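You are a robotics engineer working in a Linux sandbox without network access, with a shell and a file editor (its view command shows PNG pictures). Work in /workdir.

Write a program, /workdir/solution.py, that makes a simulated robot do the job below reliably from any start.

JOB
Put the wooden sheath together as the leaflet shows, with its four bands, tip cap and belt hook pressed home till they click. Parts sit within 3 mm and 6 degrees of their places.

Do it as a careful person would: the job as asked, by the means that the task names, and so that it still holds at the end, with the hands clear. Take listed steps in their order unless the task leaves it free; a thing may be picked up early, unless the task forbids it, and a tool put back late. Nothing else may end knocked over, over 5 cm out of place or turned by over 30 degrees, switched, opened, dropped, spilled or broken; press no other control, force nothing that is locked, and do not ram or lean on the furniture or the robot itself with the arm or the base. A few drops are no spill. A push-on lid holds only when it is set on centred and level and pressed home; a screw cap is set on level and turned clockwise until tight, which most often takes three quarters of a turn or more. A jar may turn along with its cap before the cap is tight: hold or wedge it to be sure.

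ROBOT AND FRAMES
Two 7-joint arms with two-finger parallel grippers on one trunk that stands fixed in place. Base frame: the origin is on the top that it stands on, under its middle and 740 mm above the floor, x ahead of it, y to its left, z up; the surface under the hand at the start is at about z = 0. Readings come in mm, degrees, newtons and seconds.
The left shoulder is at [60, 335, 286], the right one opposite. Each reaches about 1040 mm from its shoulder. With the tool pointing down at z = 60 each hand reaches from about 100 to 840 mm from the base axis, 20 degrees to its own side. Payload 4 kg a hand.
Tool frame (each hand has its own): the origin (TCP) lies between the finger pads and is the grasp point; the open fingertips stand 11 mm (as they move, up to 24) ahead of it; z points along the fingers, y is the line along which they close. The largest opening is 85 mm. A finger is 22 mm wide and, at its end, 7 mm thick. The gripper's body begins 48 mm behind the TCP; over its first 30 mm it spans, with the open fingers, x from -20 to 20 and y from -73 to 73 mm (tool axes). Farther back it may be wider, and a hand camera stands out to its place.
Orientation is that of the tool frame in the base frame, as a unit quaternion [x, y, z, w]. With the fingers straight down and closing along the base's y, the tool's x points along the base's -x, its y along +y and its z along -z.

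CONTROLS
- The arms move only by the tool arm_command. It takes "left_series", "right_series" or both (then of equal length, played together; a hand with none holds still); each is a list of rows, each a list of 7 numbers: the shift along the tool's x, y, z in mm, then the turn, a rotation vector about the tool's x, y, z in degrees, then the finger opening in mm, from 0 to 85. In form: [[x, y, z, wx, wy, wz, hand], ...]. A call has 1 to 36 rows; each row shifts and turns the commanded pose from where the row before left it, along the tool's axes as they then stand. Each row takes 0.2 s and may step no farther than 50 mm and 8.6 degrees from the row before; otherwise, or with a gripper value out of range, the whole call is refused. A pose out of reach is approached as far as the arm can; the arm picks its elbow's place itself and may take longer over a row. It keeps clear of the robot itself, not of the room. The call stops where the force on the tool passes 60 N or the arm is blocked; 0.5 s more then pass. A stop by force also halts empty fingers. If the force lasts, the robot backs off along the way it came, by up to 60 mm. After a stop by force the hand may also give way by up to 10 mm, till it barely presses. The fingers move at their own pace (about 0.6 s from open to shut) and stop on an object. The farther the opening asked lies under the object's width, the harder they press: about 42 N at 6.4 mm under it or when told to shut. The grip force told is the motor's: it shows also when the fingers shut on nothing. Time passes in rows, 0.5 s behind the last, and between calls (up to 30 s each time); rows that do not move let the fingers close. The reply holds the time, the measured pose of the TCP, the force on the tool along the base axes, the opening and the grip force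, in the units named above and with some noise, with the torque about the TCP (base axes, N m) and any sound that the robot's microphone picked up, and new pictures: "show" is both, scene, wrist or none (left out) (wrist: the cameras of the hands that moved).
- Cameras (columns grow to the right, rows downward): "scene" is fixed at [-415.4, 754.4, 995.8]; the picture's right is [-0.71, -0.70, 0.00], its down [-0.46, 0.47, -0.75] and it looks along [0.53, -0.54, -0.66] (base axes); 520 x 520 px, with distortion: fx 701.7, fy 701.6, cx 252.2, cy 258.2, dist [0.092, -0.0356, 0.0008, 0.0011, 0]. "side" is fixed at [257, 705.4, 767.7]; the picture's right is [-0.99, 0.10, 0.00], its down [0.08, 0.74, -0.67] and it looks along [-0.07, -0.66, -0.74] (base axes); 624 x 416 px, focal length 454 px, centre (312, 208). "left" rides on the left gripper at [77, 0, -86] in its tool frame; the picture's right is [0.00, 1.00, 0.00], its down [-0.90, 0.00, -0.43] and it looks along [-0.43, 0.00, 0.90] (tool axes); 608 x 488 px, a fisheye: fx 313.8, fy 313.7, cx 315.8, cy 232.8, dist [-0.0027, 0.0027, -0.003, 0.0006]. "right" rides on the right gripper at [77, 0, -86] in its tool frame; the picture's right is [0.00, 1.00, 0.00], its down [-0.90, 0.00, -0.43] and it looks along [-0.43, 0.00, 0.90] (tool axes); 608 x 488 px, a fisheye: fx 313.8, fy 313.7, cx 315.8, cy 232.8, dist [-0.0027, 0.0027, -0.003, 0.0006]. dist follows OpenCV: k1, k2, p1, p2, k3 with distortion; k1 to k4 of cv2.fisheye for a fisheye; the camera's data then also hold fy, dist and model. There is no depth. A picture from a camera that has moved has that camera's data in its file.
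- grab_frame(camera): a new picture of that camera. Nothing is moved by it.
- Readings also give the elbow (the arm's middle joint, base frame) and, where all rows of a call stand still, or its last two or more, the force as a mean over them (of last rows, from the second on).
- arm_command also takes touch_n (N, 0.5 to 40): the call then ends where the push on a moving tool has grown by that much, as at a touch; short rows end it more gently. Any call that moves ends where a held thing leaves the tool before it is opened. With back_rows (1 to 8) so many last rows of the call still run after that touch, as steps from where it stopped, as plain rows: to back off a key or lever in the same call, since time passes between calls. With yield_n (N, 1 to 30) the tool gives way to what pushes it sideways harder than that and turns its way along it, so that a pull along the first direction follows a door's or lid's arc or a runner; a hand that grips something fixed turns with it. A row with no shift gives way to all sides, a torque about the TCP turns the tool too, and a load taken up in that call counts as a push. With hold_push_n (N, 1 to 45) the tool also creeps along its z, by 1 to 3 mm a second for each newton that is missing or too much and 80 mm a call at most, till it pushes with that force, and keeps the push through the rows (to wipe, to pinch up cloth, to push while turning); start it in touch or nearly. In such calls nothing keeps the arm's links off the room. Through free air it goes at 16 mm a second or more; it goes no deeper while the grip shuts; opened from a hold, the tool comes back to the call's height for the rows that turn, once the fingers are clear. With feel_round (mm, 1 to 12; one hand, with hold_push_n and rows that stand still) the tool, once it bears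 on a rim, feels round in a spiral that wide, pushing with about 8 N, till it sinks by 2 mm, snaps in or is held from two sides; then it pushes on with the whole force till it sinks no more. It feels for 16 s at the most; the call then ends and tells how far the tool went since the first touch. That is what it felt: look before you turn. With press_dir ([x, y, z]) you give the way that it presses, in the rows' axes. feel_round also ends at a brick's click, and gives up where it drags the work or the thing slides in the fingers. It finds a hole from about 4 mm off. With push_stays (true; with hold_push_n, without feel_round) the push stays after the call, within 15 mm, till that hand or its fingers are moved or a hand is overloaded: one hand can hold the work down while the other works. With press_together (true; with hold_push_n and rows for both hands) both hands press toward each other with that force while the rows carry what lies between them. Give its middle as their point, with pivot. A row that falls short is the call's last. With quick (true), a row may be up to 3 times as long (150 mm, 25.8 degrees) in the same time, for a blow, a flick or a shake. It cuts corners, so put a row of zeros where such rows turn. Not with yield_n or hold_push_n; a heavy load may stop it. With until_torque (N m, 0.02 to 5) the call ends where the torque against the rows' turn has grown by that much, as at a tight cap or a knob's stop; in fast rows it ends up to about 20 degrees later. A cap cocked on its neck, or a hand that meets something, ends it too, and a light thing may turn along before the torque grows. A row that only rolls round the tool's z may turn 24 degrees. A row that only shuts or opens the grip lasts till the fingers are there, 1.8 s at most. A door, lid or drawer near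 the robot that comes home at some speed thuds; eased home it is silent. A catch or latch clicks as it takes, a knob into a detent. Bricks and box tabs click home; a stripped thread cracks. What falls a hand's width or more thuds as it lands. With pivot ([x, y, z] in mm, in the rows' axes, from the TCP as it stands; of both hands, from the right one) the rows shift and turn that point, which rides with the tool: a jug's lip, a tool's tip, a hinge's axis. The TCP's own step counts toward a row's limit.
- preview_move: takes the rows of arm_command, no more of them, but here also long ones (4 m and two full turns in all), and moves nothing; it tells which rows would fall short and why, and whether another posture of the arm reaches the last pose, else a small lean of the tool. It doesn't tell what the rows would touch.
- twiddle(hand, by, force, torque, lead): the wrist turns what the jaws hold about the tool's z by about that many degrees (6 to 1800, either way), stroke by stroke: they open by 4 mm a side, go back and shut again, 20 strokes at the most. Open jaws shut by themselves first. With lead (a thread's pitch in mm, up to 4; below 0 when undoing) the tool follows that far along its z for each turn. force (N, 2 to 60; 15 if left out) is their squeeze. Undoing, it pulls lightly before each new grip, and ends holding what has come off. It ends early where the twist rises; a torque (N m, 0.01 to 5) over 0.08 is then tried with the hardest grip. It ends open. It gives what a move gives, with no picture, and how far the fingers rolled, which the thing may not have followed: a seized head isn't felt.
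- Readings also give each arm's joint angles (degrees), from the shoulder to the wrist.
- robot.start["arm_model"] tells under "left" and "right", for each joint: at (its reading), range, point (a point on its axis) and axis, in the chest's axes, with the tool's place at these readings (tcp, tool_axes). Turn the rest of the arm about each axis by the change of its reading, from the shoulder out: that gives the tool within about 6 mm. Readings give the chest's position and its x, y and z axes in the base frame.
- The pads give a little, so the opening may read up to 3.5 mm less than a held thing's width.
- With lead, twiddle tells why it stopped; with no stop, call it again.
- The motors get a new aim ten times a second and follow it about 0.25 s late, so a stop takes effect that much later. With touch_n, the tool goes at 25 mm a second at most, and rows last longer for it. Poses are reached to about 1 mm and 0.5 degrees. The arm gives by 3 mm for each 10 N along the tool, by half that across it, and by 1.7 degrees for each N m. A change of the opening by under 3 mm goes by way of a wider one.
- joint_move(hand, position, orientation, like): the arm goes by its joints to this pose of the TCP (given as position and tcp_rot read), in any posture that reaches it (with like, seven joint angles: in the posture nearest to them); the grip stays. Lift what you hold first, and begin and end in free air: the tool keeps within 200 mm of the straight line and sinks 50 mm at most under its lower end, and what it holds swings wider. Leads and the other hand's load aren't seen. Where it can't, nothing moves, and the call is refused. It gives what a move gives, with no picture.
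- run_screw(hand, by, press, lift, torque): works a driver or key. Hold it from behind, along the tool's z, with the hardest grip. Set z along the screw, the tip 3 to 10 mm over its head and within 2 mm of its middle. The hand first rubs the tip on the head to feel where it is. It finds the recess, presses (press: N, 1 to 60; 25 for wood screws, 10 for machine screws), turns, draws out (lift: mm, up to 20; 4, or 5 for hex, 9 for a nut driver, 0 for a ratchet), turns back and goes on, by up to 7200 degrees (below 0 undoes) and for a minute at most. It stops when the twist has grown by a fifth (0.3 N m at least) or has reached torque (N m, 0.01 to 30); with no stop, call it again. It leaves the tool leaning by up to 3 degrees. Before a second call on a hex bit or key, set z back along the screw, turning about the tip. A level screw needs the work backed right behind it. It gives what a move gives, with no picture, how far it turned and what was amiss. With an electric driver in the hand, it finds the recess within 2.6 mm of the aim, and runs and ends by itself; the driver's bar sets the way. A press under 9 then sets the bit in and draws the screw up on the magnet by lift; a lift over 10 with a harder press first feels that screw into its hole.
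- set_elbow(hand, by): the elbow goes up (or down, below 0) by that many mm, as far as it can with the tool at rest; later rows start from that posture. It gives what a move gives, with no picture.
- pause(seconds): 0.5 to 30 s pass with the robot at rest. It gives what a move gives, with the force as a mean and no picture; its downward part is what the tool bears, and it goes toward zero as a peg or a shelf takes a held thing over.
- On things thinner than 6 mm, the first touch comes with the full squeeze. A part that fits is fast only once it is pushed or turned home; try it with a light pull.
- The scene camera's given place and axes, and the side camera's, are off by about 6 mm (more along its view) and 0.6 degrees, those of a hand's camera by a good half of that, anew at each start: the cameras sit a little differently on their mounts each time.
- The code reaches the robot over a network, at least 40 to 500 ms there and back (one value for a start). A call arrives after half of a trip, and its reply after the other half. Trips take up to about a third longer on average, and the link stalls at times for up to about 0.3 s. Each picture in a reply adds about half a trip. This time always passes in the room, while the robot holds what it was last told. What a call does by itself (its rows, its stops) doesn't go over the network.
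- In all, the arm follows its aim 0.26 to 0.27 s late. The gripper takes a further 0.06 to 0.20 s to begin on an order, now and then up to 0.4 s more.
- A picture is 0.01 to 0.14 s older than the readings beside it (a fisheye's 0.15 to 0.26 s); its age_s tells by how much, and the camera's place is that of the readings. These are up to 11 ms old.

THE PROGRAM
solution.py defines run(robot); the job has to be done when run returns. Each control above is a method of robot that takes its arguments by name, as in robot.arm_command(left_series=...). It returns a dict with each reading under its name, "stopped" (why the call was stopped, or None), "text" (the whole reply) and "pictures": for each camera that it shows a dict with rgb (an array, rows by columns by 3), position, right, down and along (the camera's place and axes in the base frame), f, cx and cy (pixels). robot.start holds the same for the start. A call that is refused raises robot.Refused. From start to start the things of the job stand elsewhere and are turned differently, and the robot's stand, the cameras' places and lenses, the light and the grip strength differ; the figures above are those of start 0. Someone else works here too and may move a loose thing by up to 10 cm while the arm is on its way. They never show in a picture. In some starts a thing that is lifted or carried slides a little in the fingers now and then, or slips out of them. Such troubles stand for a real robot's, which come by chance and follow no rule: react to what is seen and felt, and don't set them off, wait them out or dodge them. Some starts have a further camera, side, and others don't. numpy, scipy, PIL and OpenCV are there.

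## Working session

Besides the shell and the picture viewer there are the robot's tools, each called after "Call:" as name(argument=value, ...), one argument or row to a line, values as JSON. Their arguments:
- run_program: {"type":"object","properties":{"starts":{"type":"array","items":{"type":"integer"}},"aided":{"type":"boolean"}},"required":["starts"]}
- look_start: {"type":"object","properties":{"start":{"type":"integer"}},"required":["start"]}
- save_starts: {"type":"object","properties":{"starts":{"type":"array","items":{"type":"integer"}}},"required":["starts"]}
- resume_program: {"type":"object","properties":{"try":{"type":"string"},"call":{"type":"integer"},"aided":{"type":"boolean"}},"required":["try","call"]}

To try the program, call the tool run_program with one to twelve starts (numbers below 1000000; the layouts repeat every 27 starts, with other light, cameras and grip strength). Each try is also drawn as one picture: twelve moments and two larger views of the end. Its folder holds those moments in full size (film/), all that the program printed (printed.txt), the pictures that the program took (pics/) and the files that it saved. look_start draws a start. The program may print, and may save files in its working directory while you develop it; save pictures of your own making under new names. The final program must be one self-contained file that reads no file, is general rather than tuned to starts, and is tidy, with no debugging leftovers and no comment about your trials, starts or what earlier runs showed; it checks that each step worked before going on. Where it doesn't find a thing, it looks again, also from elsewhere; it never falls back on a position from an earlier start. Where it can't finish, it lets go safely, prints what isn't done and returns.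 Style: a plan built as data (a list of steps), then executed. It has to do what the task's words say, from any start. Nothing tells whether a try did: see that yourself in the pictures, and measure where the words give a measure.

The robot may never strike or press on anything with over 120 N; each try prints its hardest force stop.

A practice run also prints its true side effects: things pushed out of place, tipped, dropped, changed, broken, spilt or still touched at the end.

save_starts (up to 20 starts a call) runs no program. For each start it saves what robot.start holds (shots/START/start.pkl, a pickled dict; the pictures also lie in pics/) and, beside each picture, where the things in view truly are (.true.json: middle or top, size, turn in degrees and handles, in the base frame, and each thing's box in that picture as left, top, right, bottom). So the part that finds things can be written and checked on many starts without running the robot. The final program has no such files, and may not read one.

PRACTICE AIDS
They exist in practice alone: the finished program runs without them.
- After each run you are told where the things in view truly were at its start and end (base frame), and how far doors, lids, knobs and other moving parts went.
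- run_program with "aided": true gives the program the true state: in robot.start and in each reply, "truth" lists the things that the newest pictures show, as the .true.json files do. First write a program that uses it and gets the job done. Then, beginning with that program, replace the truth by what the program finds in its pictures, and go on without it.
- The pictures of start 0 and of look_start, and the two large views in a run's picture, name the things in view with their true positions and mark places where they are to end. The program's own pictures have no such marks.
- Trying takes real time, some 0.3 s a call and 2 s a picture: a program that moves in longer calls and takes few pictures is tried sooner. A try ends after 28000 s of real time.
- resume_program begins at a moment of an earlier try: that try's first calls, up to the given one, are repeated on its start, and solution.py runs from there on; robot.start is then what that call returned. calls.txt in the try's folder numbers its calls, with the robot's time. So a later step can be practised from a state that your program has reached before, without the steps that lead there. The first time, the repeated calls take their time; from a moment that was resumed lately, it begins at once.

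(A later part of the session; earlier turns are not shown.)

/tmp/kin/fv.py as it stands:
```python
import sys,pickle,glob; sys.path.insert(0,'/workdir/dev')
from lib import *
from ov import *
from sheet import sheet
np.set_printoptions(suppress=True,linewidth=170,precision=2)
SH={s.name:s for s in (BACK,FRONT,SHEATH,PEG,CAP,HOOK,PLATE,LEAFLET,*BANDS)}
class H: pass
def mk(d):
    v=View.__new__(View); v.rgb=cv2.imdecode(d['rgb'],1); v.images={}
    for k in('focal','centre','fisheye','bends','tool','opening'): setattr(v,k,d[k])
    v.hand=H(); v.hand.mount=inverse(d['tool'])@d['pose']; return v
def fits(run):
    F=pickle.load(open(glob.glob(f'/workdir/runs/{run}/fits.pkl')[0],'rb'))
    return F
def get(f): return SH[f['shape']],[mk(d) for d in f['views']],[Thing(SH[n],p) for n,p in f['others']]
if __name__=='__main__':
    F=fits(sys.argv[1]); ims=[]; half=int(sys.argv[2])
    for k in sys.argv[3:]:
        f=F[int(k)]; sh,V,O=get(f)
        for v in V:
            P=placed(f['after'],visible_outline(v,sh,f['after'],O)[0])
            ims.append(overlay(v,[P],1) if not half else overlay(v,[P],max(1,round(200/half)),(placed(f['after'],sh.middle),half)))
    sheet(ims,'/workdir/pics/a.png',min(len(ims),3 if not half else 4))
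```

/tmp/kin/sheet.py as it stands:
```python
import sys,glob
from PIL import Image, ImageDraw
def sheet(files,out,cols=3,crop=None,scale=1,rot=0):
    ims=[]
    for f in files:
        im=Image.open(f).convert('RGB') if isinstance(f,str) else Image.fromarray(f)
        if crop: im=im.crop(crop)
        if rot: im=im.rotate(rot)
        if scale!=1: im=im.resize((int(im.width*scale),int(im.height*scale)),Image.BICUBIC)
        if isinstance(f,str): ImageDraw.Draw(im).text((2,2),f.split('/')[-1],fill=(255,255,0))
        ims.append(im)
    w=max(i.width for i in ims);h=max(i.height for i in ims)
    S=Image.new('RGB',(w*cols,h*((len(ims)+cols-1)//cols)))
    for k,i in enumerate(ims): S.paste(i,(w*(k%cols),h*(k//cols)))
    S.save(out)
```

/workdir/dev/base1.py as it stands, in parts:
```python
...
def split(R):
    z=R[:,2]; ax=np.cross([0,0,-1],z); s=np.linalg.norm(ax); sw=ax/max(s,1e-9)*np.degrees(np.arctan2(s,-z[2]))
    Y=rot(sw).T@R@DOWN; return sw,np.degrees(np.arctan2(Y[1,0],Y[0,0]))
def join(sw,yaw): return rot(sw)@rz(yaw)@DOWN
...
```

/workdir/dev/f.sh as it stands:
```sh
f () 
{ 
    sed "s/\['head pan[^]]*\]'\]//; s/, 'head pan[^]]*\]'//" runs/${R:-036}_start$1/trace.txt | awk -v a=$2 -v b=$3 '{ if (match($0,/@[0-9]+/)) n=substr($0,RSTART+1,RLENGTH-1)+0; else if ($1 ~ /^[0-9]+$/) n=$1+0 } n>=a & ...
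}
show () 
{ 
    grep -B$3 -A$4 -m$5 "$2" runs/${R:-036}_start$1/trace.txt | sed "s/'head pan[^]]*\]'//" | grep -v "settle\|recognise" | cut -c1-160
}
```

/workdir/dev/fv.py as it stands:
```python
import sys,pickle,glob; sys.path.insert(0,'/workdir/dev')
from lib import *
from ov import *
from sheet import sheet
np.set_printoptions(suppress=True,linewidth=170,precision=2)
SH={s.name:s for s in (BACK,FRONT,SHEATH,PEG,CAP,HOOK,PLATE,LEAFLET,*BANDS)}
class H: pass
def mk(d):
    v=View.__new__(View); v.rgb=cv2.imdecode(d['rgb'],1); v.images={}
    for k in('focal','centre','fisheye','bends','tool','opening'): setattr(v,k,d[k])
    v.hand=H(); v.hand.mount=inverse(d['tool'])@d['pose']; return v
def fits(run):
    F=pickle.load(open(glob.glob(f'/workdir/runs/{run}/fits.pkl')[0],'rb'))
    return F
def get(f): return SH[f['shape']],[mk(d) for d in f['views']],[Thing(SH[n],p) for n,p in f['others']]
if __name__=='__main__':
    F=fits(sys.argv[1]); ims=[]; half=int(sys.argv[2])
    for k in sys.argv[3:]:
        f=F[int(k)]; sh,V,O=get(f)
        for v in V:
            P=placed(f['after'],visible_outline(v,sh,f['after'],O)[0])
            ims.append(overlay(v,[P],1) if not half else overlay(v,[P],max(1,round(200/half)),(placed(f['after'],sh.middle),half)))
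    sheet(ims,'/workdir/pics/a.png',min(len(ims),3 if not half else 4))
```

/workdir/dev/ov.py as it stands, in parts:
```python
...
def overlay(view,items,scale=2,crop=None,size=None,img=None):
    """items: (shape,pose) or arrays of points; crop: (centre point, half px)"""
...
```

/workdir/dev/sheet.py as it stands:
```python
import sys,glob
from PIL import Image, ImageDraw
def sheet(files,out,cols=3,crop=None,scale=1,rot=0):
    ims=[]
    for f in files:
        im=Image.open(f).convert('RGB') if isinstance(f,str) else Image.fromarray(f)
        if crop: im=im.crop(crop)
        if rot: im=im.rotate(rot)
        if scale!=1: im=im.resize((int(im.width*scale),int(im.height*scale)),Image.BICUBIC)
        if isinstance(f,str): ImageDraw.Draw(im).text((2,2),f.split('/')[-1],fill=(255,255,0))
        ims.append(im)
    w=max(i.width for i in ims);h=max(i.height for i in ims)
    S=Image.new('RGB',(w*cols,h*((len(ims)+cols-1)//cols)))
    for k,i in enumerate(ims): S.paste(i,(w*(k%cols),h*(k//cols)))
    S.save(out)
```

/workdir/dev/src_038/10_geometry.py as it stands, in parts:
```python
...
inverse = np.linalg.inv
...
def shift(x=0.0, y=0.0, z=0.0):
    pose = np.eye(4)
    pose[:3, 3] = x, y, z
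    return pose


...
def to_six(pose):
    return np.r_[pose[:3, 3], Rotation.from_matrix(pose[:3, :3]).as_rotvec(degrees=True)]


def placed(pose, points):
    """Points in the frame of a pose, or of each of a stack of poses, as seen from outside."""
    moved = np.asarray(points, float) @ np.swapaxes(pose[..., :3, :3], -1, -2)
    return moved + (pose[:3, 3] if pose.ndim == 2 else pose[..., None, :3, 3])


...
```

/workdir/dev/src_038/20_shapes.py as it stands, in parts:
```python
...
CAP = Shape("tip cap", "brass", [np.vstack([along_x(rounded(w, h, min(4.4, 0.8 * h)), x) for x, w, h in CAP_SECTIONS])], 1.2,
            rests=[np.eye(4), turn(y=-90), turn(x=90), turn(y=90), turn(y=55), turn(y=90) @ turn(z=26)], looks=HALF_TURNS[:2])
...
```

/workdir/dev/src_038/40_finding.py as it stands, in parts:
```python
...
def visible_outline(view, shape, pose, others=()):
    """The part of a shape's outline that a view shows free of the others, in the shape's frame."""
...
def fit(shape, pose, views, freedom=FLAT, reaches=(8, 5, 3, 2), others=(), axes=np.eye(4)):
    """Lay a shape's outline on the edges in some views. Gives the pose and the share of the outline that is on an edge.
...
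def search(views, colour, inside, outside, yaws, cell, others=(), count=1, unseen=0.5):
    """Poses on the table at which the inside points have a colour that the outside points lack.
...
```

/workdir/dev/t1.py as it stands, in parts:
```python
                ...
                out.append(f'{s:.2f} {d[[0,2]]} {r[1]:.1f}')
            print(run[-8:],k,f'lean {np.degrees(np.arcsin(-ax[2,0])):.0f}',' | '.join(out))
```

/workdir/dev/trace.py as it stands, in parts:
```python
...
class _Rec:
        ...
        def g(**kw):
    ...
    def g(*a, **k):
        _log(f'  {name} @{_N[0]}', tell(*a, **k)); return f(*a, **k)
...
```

View /workdir/pics/a.png

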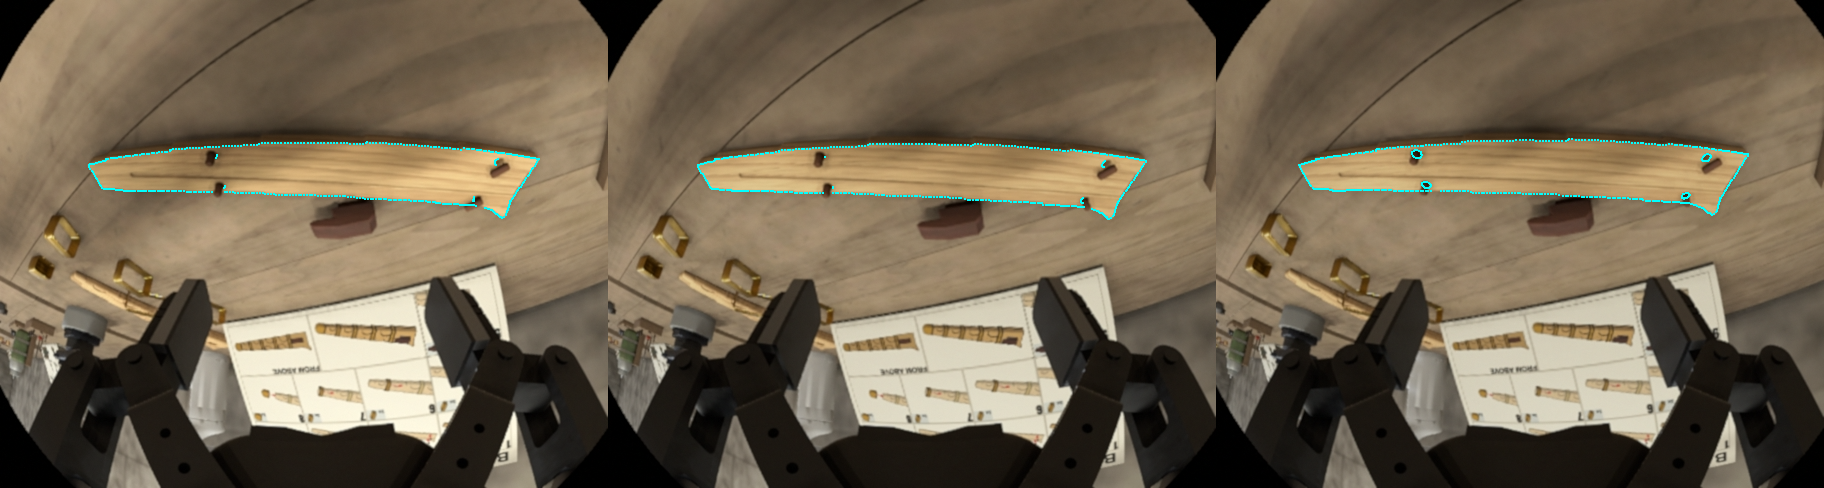

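```bash
cd /workdir; source dev/f.sh; R=038; for s in 158 14 136 161 144 143 146 150 156 157; do echo "--- $s"; grep -h "TROUBLE\|heard: pop\|thud" runs/038_start$s/trace.txt | cut -c1-150 | sed 's/ F \[.*w / w /'; tail -30 runs/038_start$s/trace.txt | grep "==" | tail -1; done
```

```text
--- 158
  TROUBLE the front met something over its place @261
  TROUBLE the band 1 does not sit in the fingers as it should @349
  TROUBLE the right arm was stopped on its way @506
  TROUBLE the right arm was stopped on its way @543
      828 r [368.3 -32.3  67.8] w 48.0  ['heard: pop']
  TROUBLE the belt hook did not come up @1046
== check the finished sheath @1087 t=1615 cpu=35
--- 14
  TROUBLE the fingers hold 0 mm of the peg, not 6 @246
  TROUBLE the tip cap did not come up @705
  TROUBLE the tip cap is stuck on the sheath @810
      1005 l [388.0 321.5  59.0] w 17.9  ['the left tool went since the first touch: [-1.3, -0.7, -0.9]', 'heard: pop'
== check the finished sheath @1041 t=1560 cpu=45
--- 136
  TROUBLE the tip cap is stuck on the sheath @669
== check the finished sheath @809 t=1231 cpu=24
--- 161
  TROUBLE the left arm was stopped on its way @332
  TROUBLE the left arm was stopped on its way @363
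  TROUBLE the left hand found no free way @497
  TROUBLE the left arm was stopped on its way @854
  TROUBLE the left arm was stopped on its way @920
  TROUBLE the left arm was stopped on its way @987
== check the finished sheath @1377 t=2154 cpu=42
--- 144
  TROUBLE no way was found to move the peg @215
  TROUBLE the sheath did not come up @314
  TROUBLE the front met something over its place @386
  TROUBLE the left arm was stopped on its way @605
  TROUBLE the left arm was stopped on its way @892
== check the finished sheath @988 t=1403 cpu=40
--- 143
  TROUBLE the band 3 is not where it was @513
== check the finished sheath @779 t=1259 cpu=31
--- 146
== check the finished sheath @703 t=1057 cpu=25
--- 150
  TROUBLE the right arm was stopped on its way @488
  TROUBLE the band 4 does not sit in the fingers as it should @610
== check the finished sheath @782 t=1172 cpu=28
--- 156
  TROUBLE the belt hook is not where it was @661
== check the finished sheath @703 t=1031 cpu=29
--- 157
== check the finished sheath @730 t=1137 cpu=26
```

```bash
cd /workdir; source dev/f.sh; R=038; f 158 812 905 | grep -v "settle\|touch $" | cut -c1-135 | head -40; echo; f 14 775 812 | grep -v "settle" | cut -c1-130| head -24
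```

```text
  slide_along @814 [339.1  -0.0  10.4] -> 329.0 9.9
      815 r [366.5 -61.9  72.4] F [ 1.3 -1.5 -1.7] T [-2  0  3] w 36.2 touch ['row 3 (right hand): force']
      817 r [366.2 -59.5  72.2] F [ 0.1 -1.4 -1.3] T [-6  0  0] w 36.2 touch ['row 2 (right hand): force']
      819 r [368.6 -57.4  71.0] F [-0.1 -0.9 -0.9] T [2 0 2] w 36.2 touch ['row 2 (right hand): force']
      821 r [367.5 -54.9  68.7] F [ 0.5 -1.1 -1.3] T [-1 -1  0] w 36.2 touch ['row 2 (right hand): force']
  push_home @823 
  slide_along @823 [329.1   0.3   9.6] -> 319.0 10.6
  shove @824 6 from [319.2   0.0   9.7]
      825 r [369.2 -38.9  69.0] F [-0.2 -0.1 -1.8] T [ 2 -1  2] w 36.2  
      826 r [369.1 -38.9  67.7] F [-0.0  0.1 -0.8] T [ 1 -3  2] w 36.2  
      827 r [368.8 -32.5  67.7] F [ 0.5 -1.4 -1.3] T [-6  2  2] w 35.7 touch ['heard: snap', 'row 13 (right hand): force']
  lay_down @827 
  let_go @827 right F [ 0.5 -1.4 -1.3]
      828 r [368.3 -32.3  67.8] F [ 0.2 -0.2 -0.4] T [ 0  2 -3] w 48.0  ['heard: pop']
  let_go @830 left F [ 0.3 -1.7  1.8]
== press band 1 home @832 t=1229 cpu=32
    fit#68 confirm sheath support 0.91 d [-0.2  0.0 -0.0] [-0.0  0.0  0.1] at [374.4 133.7  16.5] -90.13 
    home [0, 0, 0, 0, 0]    seats [0.0 0.0 0.0 0.0 0.9]
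  take @839 sheath left lean 25 w58 open 74 cost 0.1 at [367.4 253.8  25.3] yaw -90
    fit#69 confirm sheath support 0.60 d [ 0.0 -0.4  0.0] [ 0.0  0.0 -0.2] at [374.0 133.7  16.5] -90.31 
  push_home @857 
  shove @857 6 from [77.3 -0.5 14.0]
      858 r [367.3 207.7  24.9] F [-0.9 -0.6 -1.2] T [10  7  5] w 57.5  
      859 r [367.7 210.3  24.6] F [ 0.5 -0.8 -0.8] T [-4  2  2] w 57.5 touch ['row 10 (right hand): force']
  shove @859 -3 from [77.8 -0.6 14.2]
      860 r [367.3 209.9  24.7] F [ 0.5  0.7 -1.1] T [-3  1 -3] w 57.5  
      861 r [367.1 209.5  24.5] F [ 0.4 -0.3 -0.4] T [ 1  0 -2] w 57.5 touch ['row 5 (right hand): force']
  lay_down @861 
  let_go @861 right F [ 0.4 -0.3 -0.4]
  let_go @864 left F [0.5 0.5 2.7]
== press band 2 home @866 t=1283 cpu=32
    fit#70 confirm sheath support 0.89 d [-0.4 -0.0  0.0] [-0.0  0.0 -0.1] at [374.2 134.5  16.5] -90.17 
    home [1, 0, 0, 0, 0]    seats [0.0 0.0 0.5 0.5 0.0]
  take @873 sheath left lean 25 w53 open 69 cost 0.4 at [367.1 191.0  26.1] yaw -90
    fit#71 confirm sheath support 0.63 d [ 0.0 -0.5  0.0] [-0.0  0.0 -0.3] at [373.7 134.5  16.5] -90.42 
  push_home @897 
  shove @897 6 from [142.6  -0.0  13.1]
      898 r [367.4 143.0  27.3] F [ 0.4 -0.8 -0.8] T [ 3  1 -4] w 53.1  
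      899 r [367.4 145.1  26.2] F [ 0.0  0.1 -1.7] T [-4 -2  0] w 53.1 touch ['row 9 (right hand): force']
  shove @899 -3 from [142.6   0.1  13.2]

      776 r [604.1  95.2  42.8] F [-1.3  0.4  0.1] T [ 4  1 -3] w 64.8 touch 
      778 r [605.7  95.7  27.5] F [ 0.7 -0.4  0.1] T [3 1 1] w 64.8 touch 
      784 l [573.1 297.9  71.4] F [-0.1 -0.1 -1.6] T [ 0  1 -2] w 35.5 touch 
    fit#59 look_in_hand sheath support 0.59 d [-1.7  0.0 -0.1] [-0.0 -0.3 -0.1] at [598.2  92.7  61.9] 99.30 
    fit#60 look_in_hand tip cap support 0.57 d [0.8 0.0 0.0] [-0.0 -0.9 -0.0] at [574.2 291.0  56.1] 99.31 
  slide_along @788 [338.7  -0.1   9.7] -> 329.0 9.9
      789 l [573.7 282.7  74.4] F [-0.4  4.1 -1.3] T [14  1  6] w 35.5 touch 
  push_home @789 
  slide_along @789 [335.0   1.2  10.5] -> 319.0 10.6
      790 l [576.4 277.9  74.7] F [-0.8  0.8 -1.3] T [10  0  0] w 35.5 touch ['row 4 (left hand): force']
      791 l [576.5 282.3  74.6] F [-0.3  0.0 -1.7] T [-1 -1  0] w 35.5  
      792 l [577.9 274.7  73.9] F [ 0.5  1.1 -1.7] T [ 4 -1  0] w 35.5 touch ['row 4 (left hand): force']
      793 l [578.5 280.0  73.6] F [-0.4 -0.1  0.3] T [-1  2  2] w 35.5  
      794 l [578.9 271.1  72.8] F [ 1.0  0.7 -0.5] T [-1  0  2] w 35.5 touch ['row 5 (left hand): force']
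      795 l [581.4 276.4  72.1] F [-0.4 -0.1 -0.6] T [ 0  1 -1] w 35.5  
      796 l [583.0 267.3  71.4] F [-0.2  0.0 -0.1] T [1 2 2] w 35.5 touch ['row 5 (left hand): force']
      797 l [581.1 271.6  70.3] F [-0.3 -0.1 -0.9] T [0 0 3] w 35.5  
      798 l [581.4 263.1  70.4] F [ 0.8  1.5 -0.4] T [ 3 -3  0] w 35.5 touch ['row 4 (left hand): force']
      799 l [581.2 266.2  71.3] F [ 0.8 -0.5 -0.3] T [ 1 -1  3] w 35.5  
      800 l [583.7 259.0  71.8] F [-0.4  1.1 -1.2] T [ 0 -1  1] w 35.5 touch ['row 4 (left hand): force']
      801 l [582.2 262.4  68.3] F [ 0.2 -0.4 -1.1] T [-3  1  1] w 35.5  
      802 l [585.0 255.9  68.1] F [ 0.3  0.9 -1.8] T [ 2 -4 -1] w 35.5 touch ['row 4 (left hand): force']
      803 l [587.2 260.2  67.5] F [ 0.2  0.8 -1.4] T [ 1 -6 -1] w 35.5  
      804 l [589.2 253.1  68.1] F [-0.1 -0.1 -1.5] T [3 0 4] w 35.5 touch ['row 4 (left hand): force']
```

```bash
cd /workdir; source dev/f.sh; R=038; f 14 965 1045 | grep -v "settle\|touch $" | cut -c1-150; echo;  f 136 640 672 | grep -v "settle" | cut -c1-130| head -16
```

```text
      967 l [390.0 323.7  64.3] F [0.4 0.5 0.4] T [ 0  3 -3] w 17.9 touch ['row 5 (left hand): force']
      976 l [390.5 322.9  65.1] F [-0.2  0.1  0.5] T [ 2  6 -1] w 17.9 touch ['row 4 (left hand): force']
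      981 l [388.8 323.9  60.0] F [0.2 0.6 0.5] T [-21  -6   2] w 17.9 touch ['heard: snap', 'row 8 (left hand): force']
      986 l [390.3 322.1  60.1] F [-0.1  0.6 -0.1] T [-26 -11  -5] w 17.9 touch ['row 8 (left hand): force']
      991 l [389.4 323.1  60.3] F [ 1.0  0.9 -0.9] T [-30  -7   1] w 17.9 touch ['row 8 (left hand): force']
      997 l [388.7 321.3  60.0] F [-0.1  1.5  0.2] T [-29  -9   4] w 17.9 touch ['row 8 (left hand): force']
      1004 l [389.2 322.1  60.2] F [-0.9  0.5  0.4] T [-28  -5  -1] w 17.9 touch ['row 8 (left hand): force']
      1005 l [388.0 321.5  59.0] F [-0.2  0.2  7.8] T [-1 -3 13] w 17.9  ['the left tool went since the first touch: [-1.3, -0.7, -0.9]', 'heard: pop'
  let_go @1005 left F [2.0 2.9 7.8]
== press band 1 home @1007 t=1507 cpu=45
    fit#71 confirm sheath support 0.82 d [0.4 2.5 0.0] [-0.0 -0.0  2.1] at [422.9 197.2  16.5] -77.35 
      likeness belt hook 0.76
      likeness belt hook 0.58
    home [0, 0, 0, 0, 0]    seats [0.5 0.5 0.5 0.0 0.0]
  take @1011 sheath left lean 25 w58 open 74 cost 0.1 at [389.5 312.8  25.3] yaw -77
    fit#72 confirm sheath support 0.46 d [0.0 0.2 0.0] [-0.0  0.0  0.1] at [423.0 197.2  16.5] -77.27 
  push_home @1033 
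  shove @1033 6 from [77.4  0.0 14.6]
      1034 r [399.8 266.8  25.1] F [ 0.8 -1.0 -1.8] T [-2 -8 -2] w 57.7  
      1035 r [400.3 265.9  24.9] F [-0.1  0.3  0.2] T [-4  1 -5] w 57.7  
      1036 r [400.1 270.1  24.5] F [0.8 0.6 1.0] T [-2  3 -3] w 57.7 touch ['heard: snap', 'row 12 (right hand): force']
  lay_down @1036 
  let_go @1036 right F [0.8 0.6 1.0]
  let_go @1039 left F [ 0.6 -0.7  3.1]
== check the finished sheath @1041 t=1560 cpu=45
    fit#73 confirm sheath support 0.88 d [-0.5 -0.2  0.0] [-0.0  0.0  0.3] at [423.3 197.4  16.5] -76.84 
      likeness belt hook 0.85
      likeness belt hook 0.67
    home [1, 1, 1, 1, 1]    seats [0.0 0.0 0.0 0.0 0.0]

      643 l [569.5 303.3  71.3] F [-0.3 -0.6 -0.7] T [ 1 -4  1] w 35.6 touch 
    fit#50 look_in_hand sheath support 0.51 d [-1.5  0.0 -0.1] [-0.0 -0.8 -0.3] at [593.6  97.6  62.1] 99.26 
    fit#51 look_in_hand tip cap support 0.58 d [-0.0  0.0  0.0] [-0.0 -0.1 -0.0] at [570.8 295.5  56.1] 99.03 
  slide_along @647 [339.2   0.2  10.0] -> 329.0 9.9
      648 l [569.7 289.3  75.0] F [ 0.2  4.1 -1.1] T [10  4 -2] w 35.6 touch 
  push_home @648 
  slide_along @648 [335.5   0.5   9.4] -> 319.0 10.6
      649 l [570.3 285.3  75.4] F [-0.6  0.4 -0.7] T [0 2 0] w 35.6 touch ['row 4 (left hand): force']
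      650 l [571.1 289.6  76.3] F [ 0.0 -0.2 -0.2] T [ 0 -2  0] w 35.6  
      651 l [572.9 282.3  76.6] F [ 0.4  0.6 -0.7] T [2 2 5] w 35.6 touch ['row 5 (left hand): force']
      652 l [571.1 286.0  74.4] F [ 0.3  0.6 -1.2] T [-1  2 -1] w 35.6  
      653 l [573.5 278.0  73.8] F [ 0.2  0.9 -0.3] T [ 1 -3 -3] w 35.6 touch ['row 5 (left hand): force']
      654 l [575.0 282.2  74.1] F [-0.4  0.0 -1.3] T [-4 -2  3] w 35.6  
      655 l [576.2 275.1  74.6] F [ 0.8  0.1 -1.6] T [-6  0 -2] w 35.6 touch ['row 4 (left hand): force']
      656 l [574.7 279.1  72.3] F [ 0.0  0.4 -1.5] T [-2  0 -2] w 35.6  
      657 l [575.8 271.2  71.7] F [ 0.2  0.8 -1.0] T [4 2 0] w 35.6 touch ['row 5 (left hand): force']
```

```bash
cd /workdir; source dev/f.sh; R=038; f 14 805 945 | grep -v "settle\|touch $\|  $" | cut -c1-135 | head -30; echo; f 136 668 760 | grep -v "settle\|touch $\|  $" | cut -c1-135 | head -24; python - <<'E'
import sys; sys.path.insert(0,'dev')
from fv import *
ims=[]
for run,k in (('038_start14',59),('038_start136',50)):
    F=fits(run); f=F[k]; g=F[k+1]; sh,V,O=get(f)
    for v in V:
        P=placed(f['after'],visible_outline(v,sh,f['after'],O)[0]); Q=placed(g['after'],visible_outline(v,CAP,g['after'],[])[0])
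        ims.append(overlay(v,[P,Q],3,(placed(f['after'],(338,0,10)),70)))
sheet(ims,'pics/a.png',4)
E
```

```text
      806 l [588.0 249.6  64.7] F [ 0.2  0.4 -1.7] T [ 6 -1 -2] w 35.5 touch ['row 4 (left hand): force']
      808 l [590.3 245.6  70.4] F [ 0.1  1.2 -1.3] T [2 0 4] w 35.5 touch ['row 4 (left hand): force']
      810 l [591.5 242.1  64.2] F [-0.1 -0.1 -1.5] T [ 1 -4  0] w 35.5 touch ['row 5 (left hand): force']
  TROUBLE the tip cap is stuck on the sheath @810
  free_hands @810 
  stow @813 
  put_down @813 right lean 25 w49 open 65 cost 0.0 at [262.2   0.9  25.1] yaw -120
      822 r [263.4   2.4  27.2] F [ 0.4  0.1 -2.9] T [-10   9  -1] w 48.6 touch ['row 8 (right hand): force']
  let_go @822 right F [ 0.4  0.1 -2.9]
  put_down @824 left lean 25 w36 open 52 cost 0.3 at [517.4  -0.0  26.8] yaw 180
  let_go @835 left F [-0.2 -0.6 -1.0]
== slide tip cap on @837 t=1238 cpu=42
  take @837 sheath left lean -0 w53 open 69 cost 0.0 at [288.2  46.1  23.4] yaw 60
    fit#61 confirm sheath support 0.57 d [-0.0  0.1  0.0] [-0.0  0.0 -0.1] at [270.1  -0.1  16.5] -120.11 
  put_down @848 left lean -0 w53 open 69 cost 0.0 at [404.4 227.0  21.6] yaw 100
  let_go @853 left F [-0.1  0.3 -2.9]
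    fit#62 confirm sheath support 0.81 d [-4.8 -1.1  0.0] [-0.0 -0.0 -0.5] at [418.1 184.6  16.5] -80.51 
    home [1, 1, 1, 1, 0]    seats [0.0 0.0 0.0 0.0]
  take @859 tip cap right lean 25 w36 open 52 cost 0.3 at [517.4  -0.0  26.8] yaw 180
    fit#63 confirm tip cap support 0.72 d [-0.7  0.2  0.0] [ 0.0  0.0 -0.4] at [509.3   0.2  11.9] -0.38 
  take @877 sheath left lean 25 w49 open 65 cost 0.5 at [411.5 180.3  26.9] yaw -81
    fit#64 confirm sheath support 0.50 d [ 0.0 -0.2  0.0] [-0.0 -0.0 -0.0] at [417.9 184.5  16.5] -80.54 
    fit#65 look_in_hand sheath support 0.60 d [-1.2 -0.0 -0.1] [ 0.0 -0.1  0.1] at [418.3 182.7  61.3] -80.60 
    fit#66 look_in_hand tip cap support 0.61 d [ 0.6  0.0 -0.0] [-0.0 -3.2 -0.0] at [444.3 -14.6  56.8] -80.22 
  slide_along @893 [339.4   0.1   9.4] -> 329.0 9.9
  push_home @894 
  slide_along @894 [334.2  -1.2   9.0] -> 319.0 10.6
      895 r [442.3  -3.1  70.4] F [ 0.3 -0.3 -2.0] T [0 0 1] w 35.5 touch ['row 4 (right hand): force']
      897 r [442.9  -0.5  73.6] F [-0.2 -0.8 -1.4] T [-5 -2 -2] w 35.5 touch ['row 4 (right hand): force']
      899 r [443.9   2.2  70.5] F [ 0.4 -0.9 -0.6] T [-3  1  0] w 35.5 touch ['row 4 (right hand): force']

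      669 l [585.9 248.8  66.1] F [ 0.2  1.0 -1.5] T [8 3 2] w 35.6 touch ['row 5 (left hand): force']
  TROUBLE the tip cap is stuck on the sheath @669
  free_hands @669 
  stow @672 
  put_down @672 right lean 25 w49 open 65 cost 0.0 at [262.2   0.9  25.1] yaw -120
      681 r [263.0   1.6  27.3] F [-0.9  0.1 -3.1] T [ 4 -1  2] w 48.5 touch ['row 8 (right hand): force']
  let_go @681 right F [-0.9  0.1 -3.1]
  stow @683 
  put_down @683 left lean 25 w36 open 52 cost 0.3 at [486.4 116.3  26.8] yaw 150
  let_go @694 left F [-0.1  0.4 -0.5]
== slide tip cap on @696 t=1060 cpu=23
  take @696 sheath left lean -0 w53 open 69 cost 0.0 at [288.2  46.1  23.4] yaw 60
    fit#52 confirm sheath support 0.72 d [-0.0  0.4  0.0] [-0.0  0.0  0.1] at [270.3  -0.2  16.5] -119.90 
  put_down @708 left lean -0 w53 open 69 cost 0.1 at [384.4 207.0  21.6] yaw 100
  let_go @713 left F [ 1.0  0.3 -1.1]
    fit#53 confirm sheath support 0.82 d [-2.5 -0.7  0.0] [-0.0  0.0 -0.1] at [398.8 162.4  16.5] -80.06 
    home [1, 1, 1, 1, 0]    seats [0.0 0.0 0.0 0.0]
  take @719 tip cap right lean 25 w36 open 52 cost 0.4 at [486.4 116.3  26.8] yaw 150
    fit#54 confirm tip cap support 0.75 d [ 0.8 -0.4  0.0] [-0.0  0.0 -0.6] at [480.5 119.3  11.9] -30.61 
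  take @736 sheath left lean 25 w49 open 65 cost 0.6 at [392.2 158.0  26.9] yaw -80
    fit#55 confirm sheath support 0.50 d [ 0.0 -0.5  0.0] [-0.0 -0.0 -0.3] at [398.3 162.3  16.5] -80.33 
    fit#56 look_in_hand sheath support 0.63 d [-1.5  0.0 -0.1] [ 0.0 -0.2  0.1] at [398.7 161.3  62.2] -80.28 
    fit#57 look_in_hand tip cap support 0.74 d [-0.1  0.0 -0.0] [-0.0 -2.4 -0.0] at [425.5 -36.0  57.9] -80.09 
  slide_along @754 [339.1  -0.4  10.1] -> 329.0 9.9
```

View /workdir/pics/a.png

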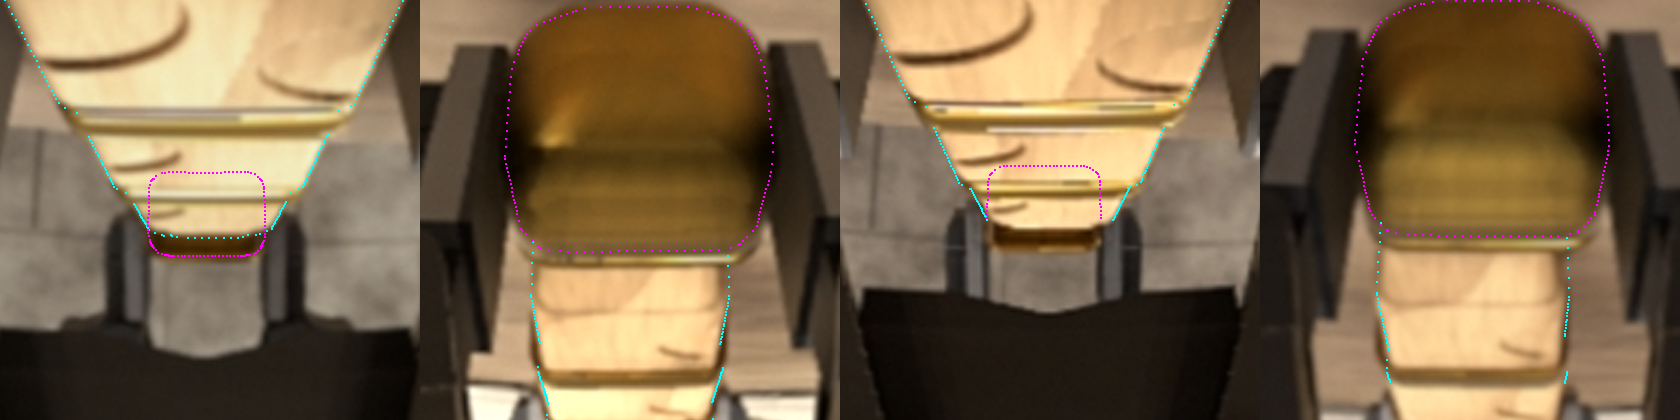

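```bash
cd /workdir; cat > dev/capstat.py <<'E'
import glob,re,sys
for d in sorted(glob.glob('/workdir/runs/03[3-9]_*')+glob.glob('/workdir/runs/04*')):
    try: L=open(d+'/trace.txt').read().split('\n')
    except: continue
    for i,l in enumerate(L):
        if 'look_in_hand tip cap' in l:
            s=L[i-1]; j=i+1; stops=0; hand='?'
            while j<len(L) and not re.search('shove|TROUBLE|^==',L[j]):
                if 'force' in L[j]: stops+=1
                m=re.match(r'\s+\d+ ([lr]) ',L[j])
                if m: hand=m.group(1)
                j+=1
            g=lambda l: re.search(r'fit#(\d+).*support (\S+) d (\[.*?\]) (\[.*?\])',l).groups()
            a,b=g(s),g(l); v=lambda t:[float(x) for x in t[1:-1].split()]
            print(d[-12:].replace('start','').lstrip('s/'),hand,'#'+a[0],'sh',a[1],v(a[2])[0],v(a[3])[1],'| cap',b[1],v(b[2])[0],v(b[3])[1],'| stops',stops,L[j][-20:] if j<len(L) else '')
E
python dev/capstat.py
```

```text
033_11 r #46 sh 0.45 -0.8 -0.2 | cap 0.66 0.6 -0.9 | stops 2  [316.8  -0.3  11.9]
033_15 r #57 sh 0.61 -1.2 -0.3 | cap 0.64 0.5 2.0 | stops 1  [319.4  -0.7  11.1]
033_26 l #48 sh 0.55 -1.2 -0.1 | cap 0.60 0.7 2.7 | stops 2  [318.3   1.3  10.3]
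033_8 l #54 sh 0.46 -0.6 -0.4 | cap 0.54 -0.2 -1.7 | stops 2  [318.8   1.4  10.8]
033_9 l #46 sh 0.53 -1.2 -0.0 | cap 0.43 -0.1 -1.1 | stops 0  [318.5   0.2  10.2]
035_0 r #55 sh 0.65 -1.0 -0.1 | cap 0.46 0.6 0.1 | stops 11  [325.2  -2.0  11.8]
035_1 l #51 sh 0.47 -1.3 -0.3 | cap 0.50 0.1 1.3 | stops 0  [319.1   0.2   9.5]
035_16 r #49 sh 0.58 -1.0 -0.1 | cap 0.71 0.6 1.7 | stops 4  [318.5   0.2   9.8]
035_18 r #71 sh 0.56 -1.5 -0.1 | cap 0.62 0.3 1.8 | stops 6  [319.3   1.3   9.4]
035_20 l #67 sh 0.65 -1.4 -0.4 | cap 0.68 0.7 1.5 | stops 8  [319.2   0.7   8.7]
035_3 r #67 sh 0.62 -2.2 -0.4 | cap 0.58 0.0 -0.0 | stops 11  [318.5  -0.9   7.3]
035_6 l #57 sh 0.60 -1.8 -0.2 | cap 0.49 -0.2 -0.6 | stops 0  [318.6   0.5  10.3]
036_10 r #55 sh 0.68 -1.3 -0.0 | cap 0.54 -0.1 -0.6 | stops 0  [318.3   0.7   9.7]
036_12 l #52 sh 0.66 -0.7 0.0 | cap 0.46 -0.0 0.0 | stops 0  [319.0  -0.3   9.9]
036_13 r #61 sh 0.68 -1.1 -0.2 | cap 0.62 0.4 3.3 | stops 5  [319.5  -1.0   9.3]
036_14 l #62 sh 0.60 -1.5 -0.3 | cap 0.52 0.7 2.9 | stops 8  [319.3  -0.2   8.6]
036_17 r #71 sh 0.62 -2.2 -0.1 | cap 0.59 0.7 2.2 | stops 8  [318.3   0.0   8.6]
036_18 r #57 sh 0.54 -1.9 -0.0 | cap 0.62 0.3 1.5 | stops 5  [318.3   0.2   9.2]
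036_2 r #59 sh 0.65 -1.5 -0.1 | cap 0.59 0.2 0.9 | stops 4  [318.3  -0.8   9.5]
036_24 r #52 sh 0.64 -1.8 0.1 | cap 0.58 0.2 2.3 | stops 9  [319.9   0.1   8.0]
036_25 r #60 sh 0.62 -0.8 -0.4 | cap 0.56 -0.3 -1.8 | stops 0  [319.0  -0.9  10.9]
036_4 r #55 sh 0.68 -1.8 -0.1 | cap 0.61 -0.4 -2.1 | stops 0  [319.2  -0.0   9.8]
036_5 r #52 sh 0.58 -1.8 -0.2 | cap 0.71 0.9 3.6 | stops 4  [318.8   0.6  10.1]
036_7 l #67 sh 0.52 -0.6 -0.3 | cap 0.54 0.2 0.5 | stops 4  [320.5  -0.2   9.8]
038_136 l #50 sh 0.51 -1.5 -0.8 | cap 0.58 -0.0 -0.1 | stops 11 k on the sheath @669
038_136 r #56 sh 0.63 -1.5 -0.2 | cap 0.74 -0.1 -2.4 | stops 10  [319.1  -0.2   8.8]
038_14 l #59 sh 0.59 -1.7 -0.3 | cap 0.57 0.8 -0.9 | stops 11 k on the sheath @810
038_14 r #65 sh 0.60 -1.2 -0.1 | cap 0.61 0.6 -3.2 | stops 8  [318.4   0.7   8.4]
038_143 l #56 sh 0.49 -1.3 -0.2 | cap 0.66 -0.1 1.3 | stops 0  [320.3   0.7  10.0]
038_144 l #77 sh 0.59 -2.0 -0.2 | cap 0.55 0.5 2.2 | stops 3  [317.8   0.4  10.9]
038_146 r #51 sh 0.53 -1.6 -0.4 | cap 0.55 0.3 1.2 | stops 8  [317.5  -0.3   8.5]
038_150 r #59 sh 0.60 -0.9 -0.3 | cap 0.38 2.4 -0.9 | stops 0  [319.3  -0.2   9.7]
038_154 r #56 sh 0.46 -1.5 -0.0 | cap 0.47 2.9 1.4 | stops 0  [319.2   0.7  10.5]
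038_156 r #53 sh 0.67 -2.3 -0.1 | cap 0.57 0.4 1.2 | stops 2  [319.6   1.2  11.7]
038_157 r #52 sh 0.61 -1.2 -0.2 | cap 0.55 0.6 2.3 | stops 4  [320.0   0.6   9.9]
038_158 r #66 sh 0.52 -0.8 -0.2 | cap 0.60 0.1 1.2 | stops 4  [319.2   0.0   9.7]
038_161 l #82 sh 0.57 -1.8 -0.4 | cap 0.62 0.3 3.5 | stops 4  [318.2  -0.8   8.8]
```

```bash
cd /workdir; cat > dev/slidestat.py <<'E'
import glob,re,sys,collections,numpy as np
C=collections.defaultdict(list); S=collections.defaultdict(list)
for d in sorted(glob.glob('/workdir/runs/'+sys.argv[1])):
    try: L=open(d+'/trace.txt').read().split('\n')
    except: continue
    step=''
    for i,l in enumerate(L):
        if l.startswith('=='): step=l.split('@')[0][3:]
        m=re.match(r'  slide_along @\d+ \[(.*?)\] -> (\S+)',l)
        if m:
            j=i+1; stops=0
            while j<len(L) and (L[j].startswith('      ') or 'push_home' in L[j]): stops+='force' in L[j]; j+=1
            C[step,m.group(2)].append(stops)
            n=re.search(r'(slide_along @\d+|from) \[\s*(\S+)',L[j])
            if n: S[step,m.group(2)].append(float(n.group(2))-float(m.group(2)))
for k in sorted(C): print(k,dict(collections.Counter(C[k])), np.round(np.percentile(S[k],(0,50,95,100)),1) if S[k] else '')
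E
python dev/slidestat.py '03[5-9]_*'
```

```text
('press band 1 home ', '180.0') {0: 3, 2: 1} 
('press band 1 home ', '357.5') {0: 4} 
('press band 1 home ', '81.5') {0: 9, 1: 1, 2: 1} [-1.   1.1  3.2  4.6]
('press band 4 home ', '271.5') {0: 1} 
('press band 4 home ', '357.5') {0: 1} 
('press tip cap home ', '319.0') {0: 1} [0.2 0.2 0.2 0.2]
('slide band 1 on ', '180.0') {0: 34, 2: 1} 
('slide band 1 on ', '326.5') {0: 35} [-1.3 -0.1  0.8  1. ]
('slide band 1 on ', '336.5') {0: 35} [-1.  -0.1  1.   1.2]
('slide band 2 on ', '146.5') {0: 26, 1: 2, 2: 2, 4: 1} [-0.5  0.9  2.4  3.4]
('slide band 2 on ', '326.5') {0: 31} [-1.9  0.1  1.2  1.2]
('slide band 2 on ', '336.5') {0: 31} [-1.6 -0.3  0.5  0.8]
('slide band 3 on ', '211.5') {0: 31} [-1.6  0.4  2.   3.2]
('slide band 3 on ', '326.5') {0: 31} [-1.3  0.2  1.2  1.7]
('slide band 3 on ', '336.5') {0: 31} [-1.9 -0.2  1.2  1.4]
('slide band 4 on ', '271.5') {0: 32} [-1.7 -0.2  1.3  1.4]
('slide band 4 on ', '326.5') {0: 32} [-1.4  0.2  0.9  1.4]
('slide band 4 on ', '336.5') {0: 32} [-2.  -0.4  0.8  0.8]
('slide tip cap on ', '319.0') {1: 1, 0: 13, 4: 6, 6: 1, 8: 6, 10: 1, 11: 2, 3: 1, 2: 1} [-1.5  0.1  1.4  6.2]
('slide tip cap on ', '329.0') {10: 2, 0: 23, 1: 4, 4: 3} [-0.6  4.8  6.3  7.3]
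('square the halves with band 1 ', '81.5') {0: 21, 1: 3, 2: 2, 6: 1, 4: 1} [3.  3.9 8.3 9. ]
```

```bash
cd /workdir; cat > dev/t2.py <<'E'
from fv import *
import glob
for run in sorted(glob.glob('/workdir/runs/03[5-8]_*')):
    try: F=fits(run.split('/')[-1])
    except: continue
    L=open(run+'/trace.txt').read().split('\n')
    for k,f in enumerate(F):
        if f['who']=='look_in_hand' and f['shape'] in sys.argv[1:]:
            sh,V,O=get(f); ax=f['axes']; out=[]; ss=[]
            for fr,re_,dz in (((0.5,0.03,0.1,0.03,1.0,0.1),(8,5,3,2),0),((3,0.1,3,0.1,3,0.1),(8,5,3,2,2),0),((3,0.1,3,0.1,3,0.1),(8,5,3,2,2),5)):
                p,s=fit(sh,shift(*dz*ax[:3,2])@f['before'],V,fr,re_,others=O,axes=ax)
                d=ax[:3,:3].T@(placed(p@inverse(f['before']),ax[:3,3]+12*ax[:3,2])-ax[:3,3]-12*ax[:3,2]); r=ax[:3,:3].T@to_six(p@inverse(f['before']))[3:]
                out.append(f'{s:.2f} {d[0]:.1f} {d[2]:.1f} r{r[1]:.1f}'); ss.append((s,d[2]))
            i=next(i for i,l in enumerate(L) if f'fit#{k} ' in l); j=i; n=0
            while not re.search('TROUBLE|let_go',L[j]): n+='force' in L[j]; j+=1
            if max(s for s,_ in ss)>ss[0][0]+0.08 or 'TROUBLE' in L[j]: print(run[-12:].replace('start','').lstrip('s/'),k,f['shape'][-5:],f'lean {np.degrees(np.arcsin(-ax[2,0])):.0f}',' | '.join(out),'stops',n,L[j][-22:] if 'TROUBLE' in L[j] else '')
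E
cd dev; OMP_NUM_THREADS=1 python t2.py front > /tmp/a.txt &  OMP_NUM_THREADS=1 python t2.py peg 'belt hook' > /tmp/b.txt; wait; cat /tmp/a.txt; wc -l /tmp/b.txt; grep hook /tmp/b.txt
```

```text
035_18 26 front lean -0 0.44 -0.3 -1.2 r-1.5 | 0.59 -0.5 -1.8 r-0.2 | 0.60 -0.5 -1.7 r-0.2 stops 3 
035_2 20 front lean 15 0.44 -0.6 -0.0 r0.5 | 0.74 0.0 -1.6 r-0.0 | 0.74 0.0 -1.6 r-0.0 stops 1 
035_3 20 front lean 15 0.61 -0.5 -0.0 r-0.1 | 0.62 0.3 -0.6 r-0.2 | 0.62 1.4 -1.0 r-0.2 stops 7 ont did not go in @327
036_7 22 front lean 0 0.34 -0.1 -0.3 r-1.4 | 0.58 -3.3 3.0 r0.7 | 0.60 -2.5 3.2 r0.7 stops 1 ng over its place @316
036_7 26 front lean 0 0.30 -0.2 -0.9 r-3.9 | 0.64 -0.4 5.7 r-0.2 | 0.64 -0.4 5.8 r-0.2 stops 7 ont did not go in @384
038_143 20 front lean -0 0.44 -0.0 0.1 r0.6 | 0.68 -0.3 -1.8 r-0.3 | 0.69 -0.3 -1.7 r-0.2 stops 0 
038_144 32 front lean 0 0.26 0.2 0.4 r-1.6 | 0.53 2.6 2.3 r-0.7 | 0.52 2.6 2.4 r-0.7 stops 1 ng over its place @386
038_151 37 front lean 30 0.64 -1.7 -0.2 r0.1 | 0.68 -0.1 -1.2 r0.1 | 0.68 -0.1 -1.2 r0.1 stops 7 ont did not go in @500
038_151 41 front lean -0 0.56 -0.2 -0.2 r-0.7 | 0.57 -0.3 -0.5 r-0.6 | 0.57 -0.3 -0.4 r-0.6 stops 7 ont did not go in @580
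038_151 45 front lean 0 0.57 0.1 -0.2 r-0.7 | 0.58 0.3 -0.4 r-0.6 | 0.58 0.2 -0.4 r-0.6 stops 7 ont did not go in @668
038_151 55 front lean 0 0.56 0.1 -0.1 r-0.2 | 0.58 0.7 -0.8 r-0.1 | 0.58 0.7 -0.8 r-0.1 stops 7 ont did not go in @856
038_151 66 front lean 0 0.46 0.3 -1.0 r-3.9 | 0.59 2.7 -0.1 r-4.2 | 0.59 2.7 -0.0 r-4.2 stops 7 ont did not go in @971
038_151 70 front lean -0 0.52 0.3 -0.6 r-2.7 | 0.59 2.0 0.1 r-2.9 | 0.59 1.9 0.2 r-2.9 stops 7 nt did not go in @1052
038_151 74 front lean 0 0.48 0.3 -0.9 r-3.5 | 0.59 2.3 -0.0 r-3.8 | 0.59 2.3 0.0 r-3.8 stops 7 nt did not go in @1116
038_157 21 front lean -0 0.63 -0.2 0.1 r0.4 | 0.82 -0.3 -1.0 r-0.0 | 0.82 -0.3 -1.0 r-0.0 stops 1 
038_158 20 front lean -0 0.47 -0.3 -0.2 r0.5 | 0.49 -0.5 -0.6 r0.5 | 0.49 -0.5 -0.6 r0.5 stops 1 ng over its place @261
79 /tmp/b.txt
035_1 54  hook lean -0 0.46 -0.1 0.1 r-0.7 | 0.54 -1.0 2.2 r-3.2 | 0.57 -1.5 3.4 r-4.4 stops 1 
035_18 74  hook lean -0 0.60 -0.4 0.1 r-1.1 | 0.68 -0.4 0.5 r-3.5 | 0.70 -0.6 1.1 r-3.9 stops 1 
035_3 73  hook lean 0 0.46 -0.2 0.1 r-0.8 | 0.77 -0.6 1.9 r-4.9 | 0.76 -0.8 2.3 r-5.4 stops 0 
036_12 55  hook lean 0 0.51 -0.1 0.1 r-0.5 | 0.61 -0.1 0.8 r-3.7 | 0.62 -0.3 1.3 r-4.3 stops 1 
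036_13 64  hook lean 45 0.48 0.5 -0.1 r-1.9 | 0.67 0.9 0.1 r-3.5 | 0.53 -1.7 7.9 r6.2 stops 3 
036_17 74  hook lean -0 0.56 -0.5 0.1 r-1.0 | 0.72 -1.2 2.0 r-3.8 | 0.72 -1.5 2.7 r-4.6 stops 3 
036_2 62  hook lean 1 0.55 -0.2 0.1 r-0.6 | 0.66 -0.6 1.7 r-5.1 | 0.67 -0.8 2.3 r-5.8 stops 1 
036_5 55  hook lean 15 0.49 -0.8 0.1 r-1.3 | 0.62 -0.5 -0.4 r-2.1 | 0.63 -1.0 0.8 r-2.9 stops 0 
036_7 75  hook lean 45 0.35 -0.7 -0.3 r-1.2 | 0.43 0.4 -2.4 r-1.6 | 0.43 -0.1 -1.7 r-1.9 stops 0 
038_136 59  hook lean -0 0.63 -0.3 0.2 r-1.1 | 0.72 -0.8 2.3 r-4.9 | 0.73 -1.1 3.0 r-5.7 stops 1 
038_14 69  hook lean -0 0.54 -0.3 0.1 r-0.3 | 0.65 -0.6 1.7 r-4.9 | 0.66 -0.9 2.5 r-5.8 stops 7 
038_150 62  hook lean 0 0.26 -0.6 0.0 r-0.2 | 0.44 -0.5 0.7 r-4.2 | 0.50 -1.3 2.7 r-6.2 stops 1 
038_154 59  hook lean 30 0.42 1.4 0.0 r0.4 | 0.54 0.4 3.4 r-1.7 | 0.56 -0.0 4.3 r-2.1 stops 7 ook did not go in @749
```

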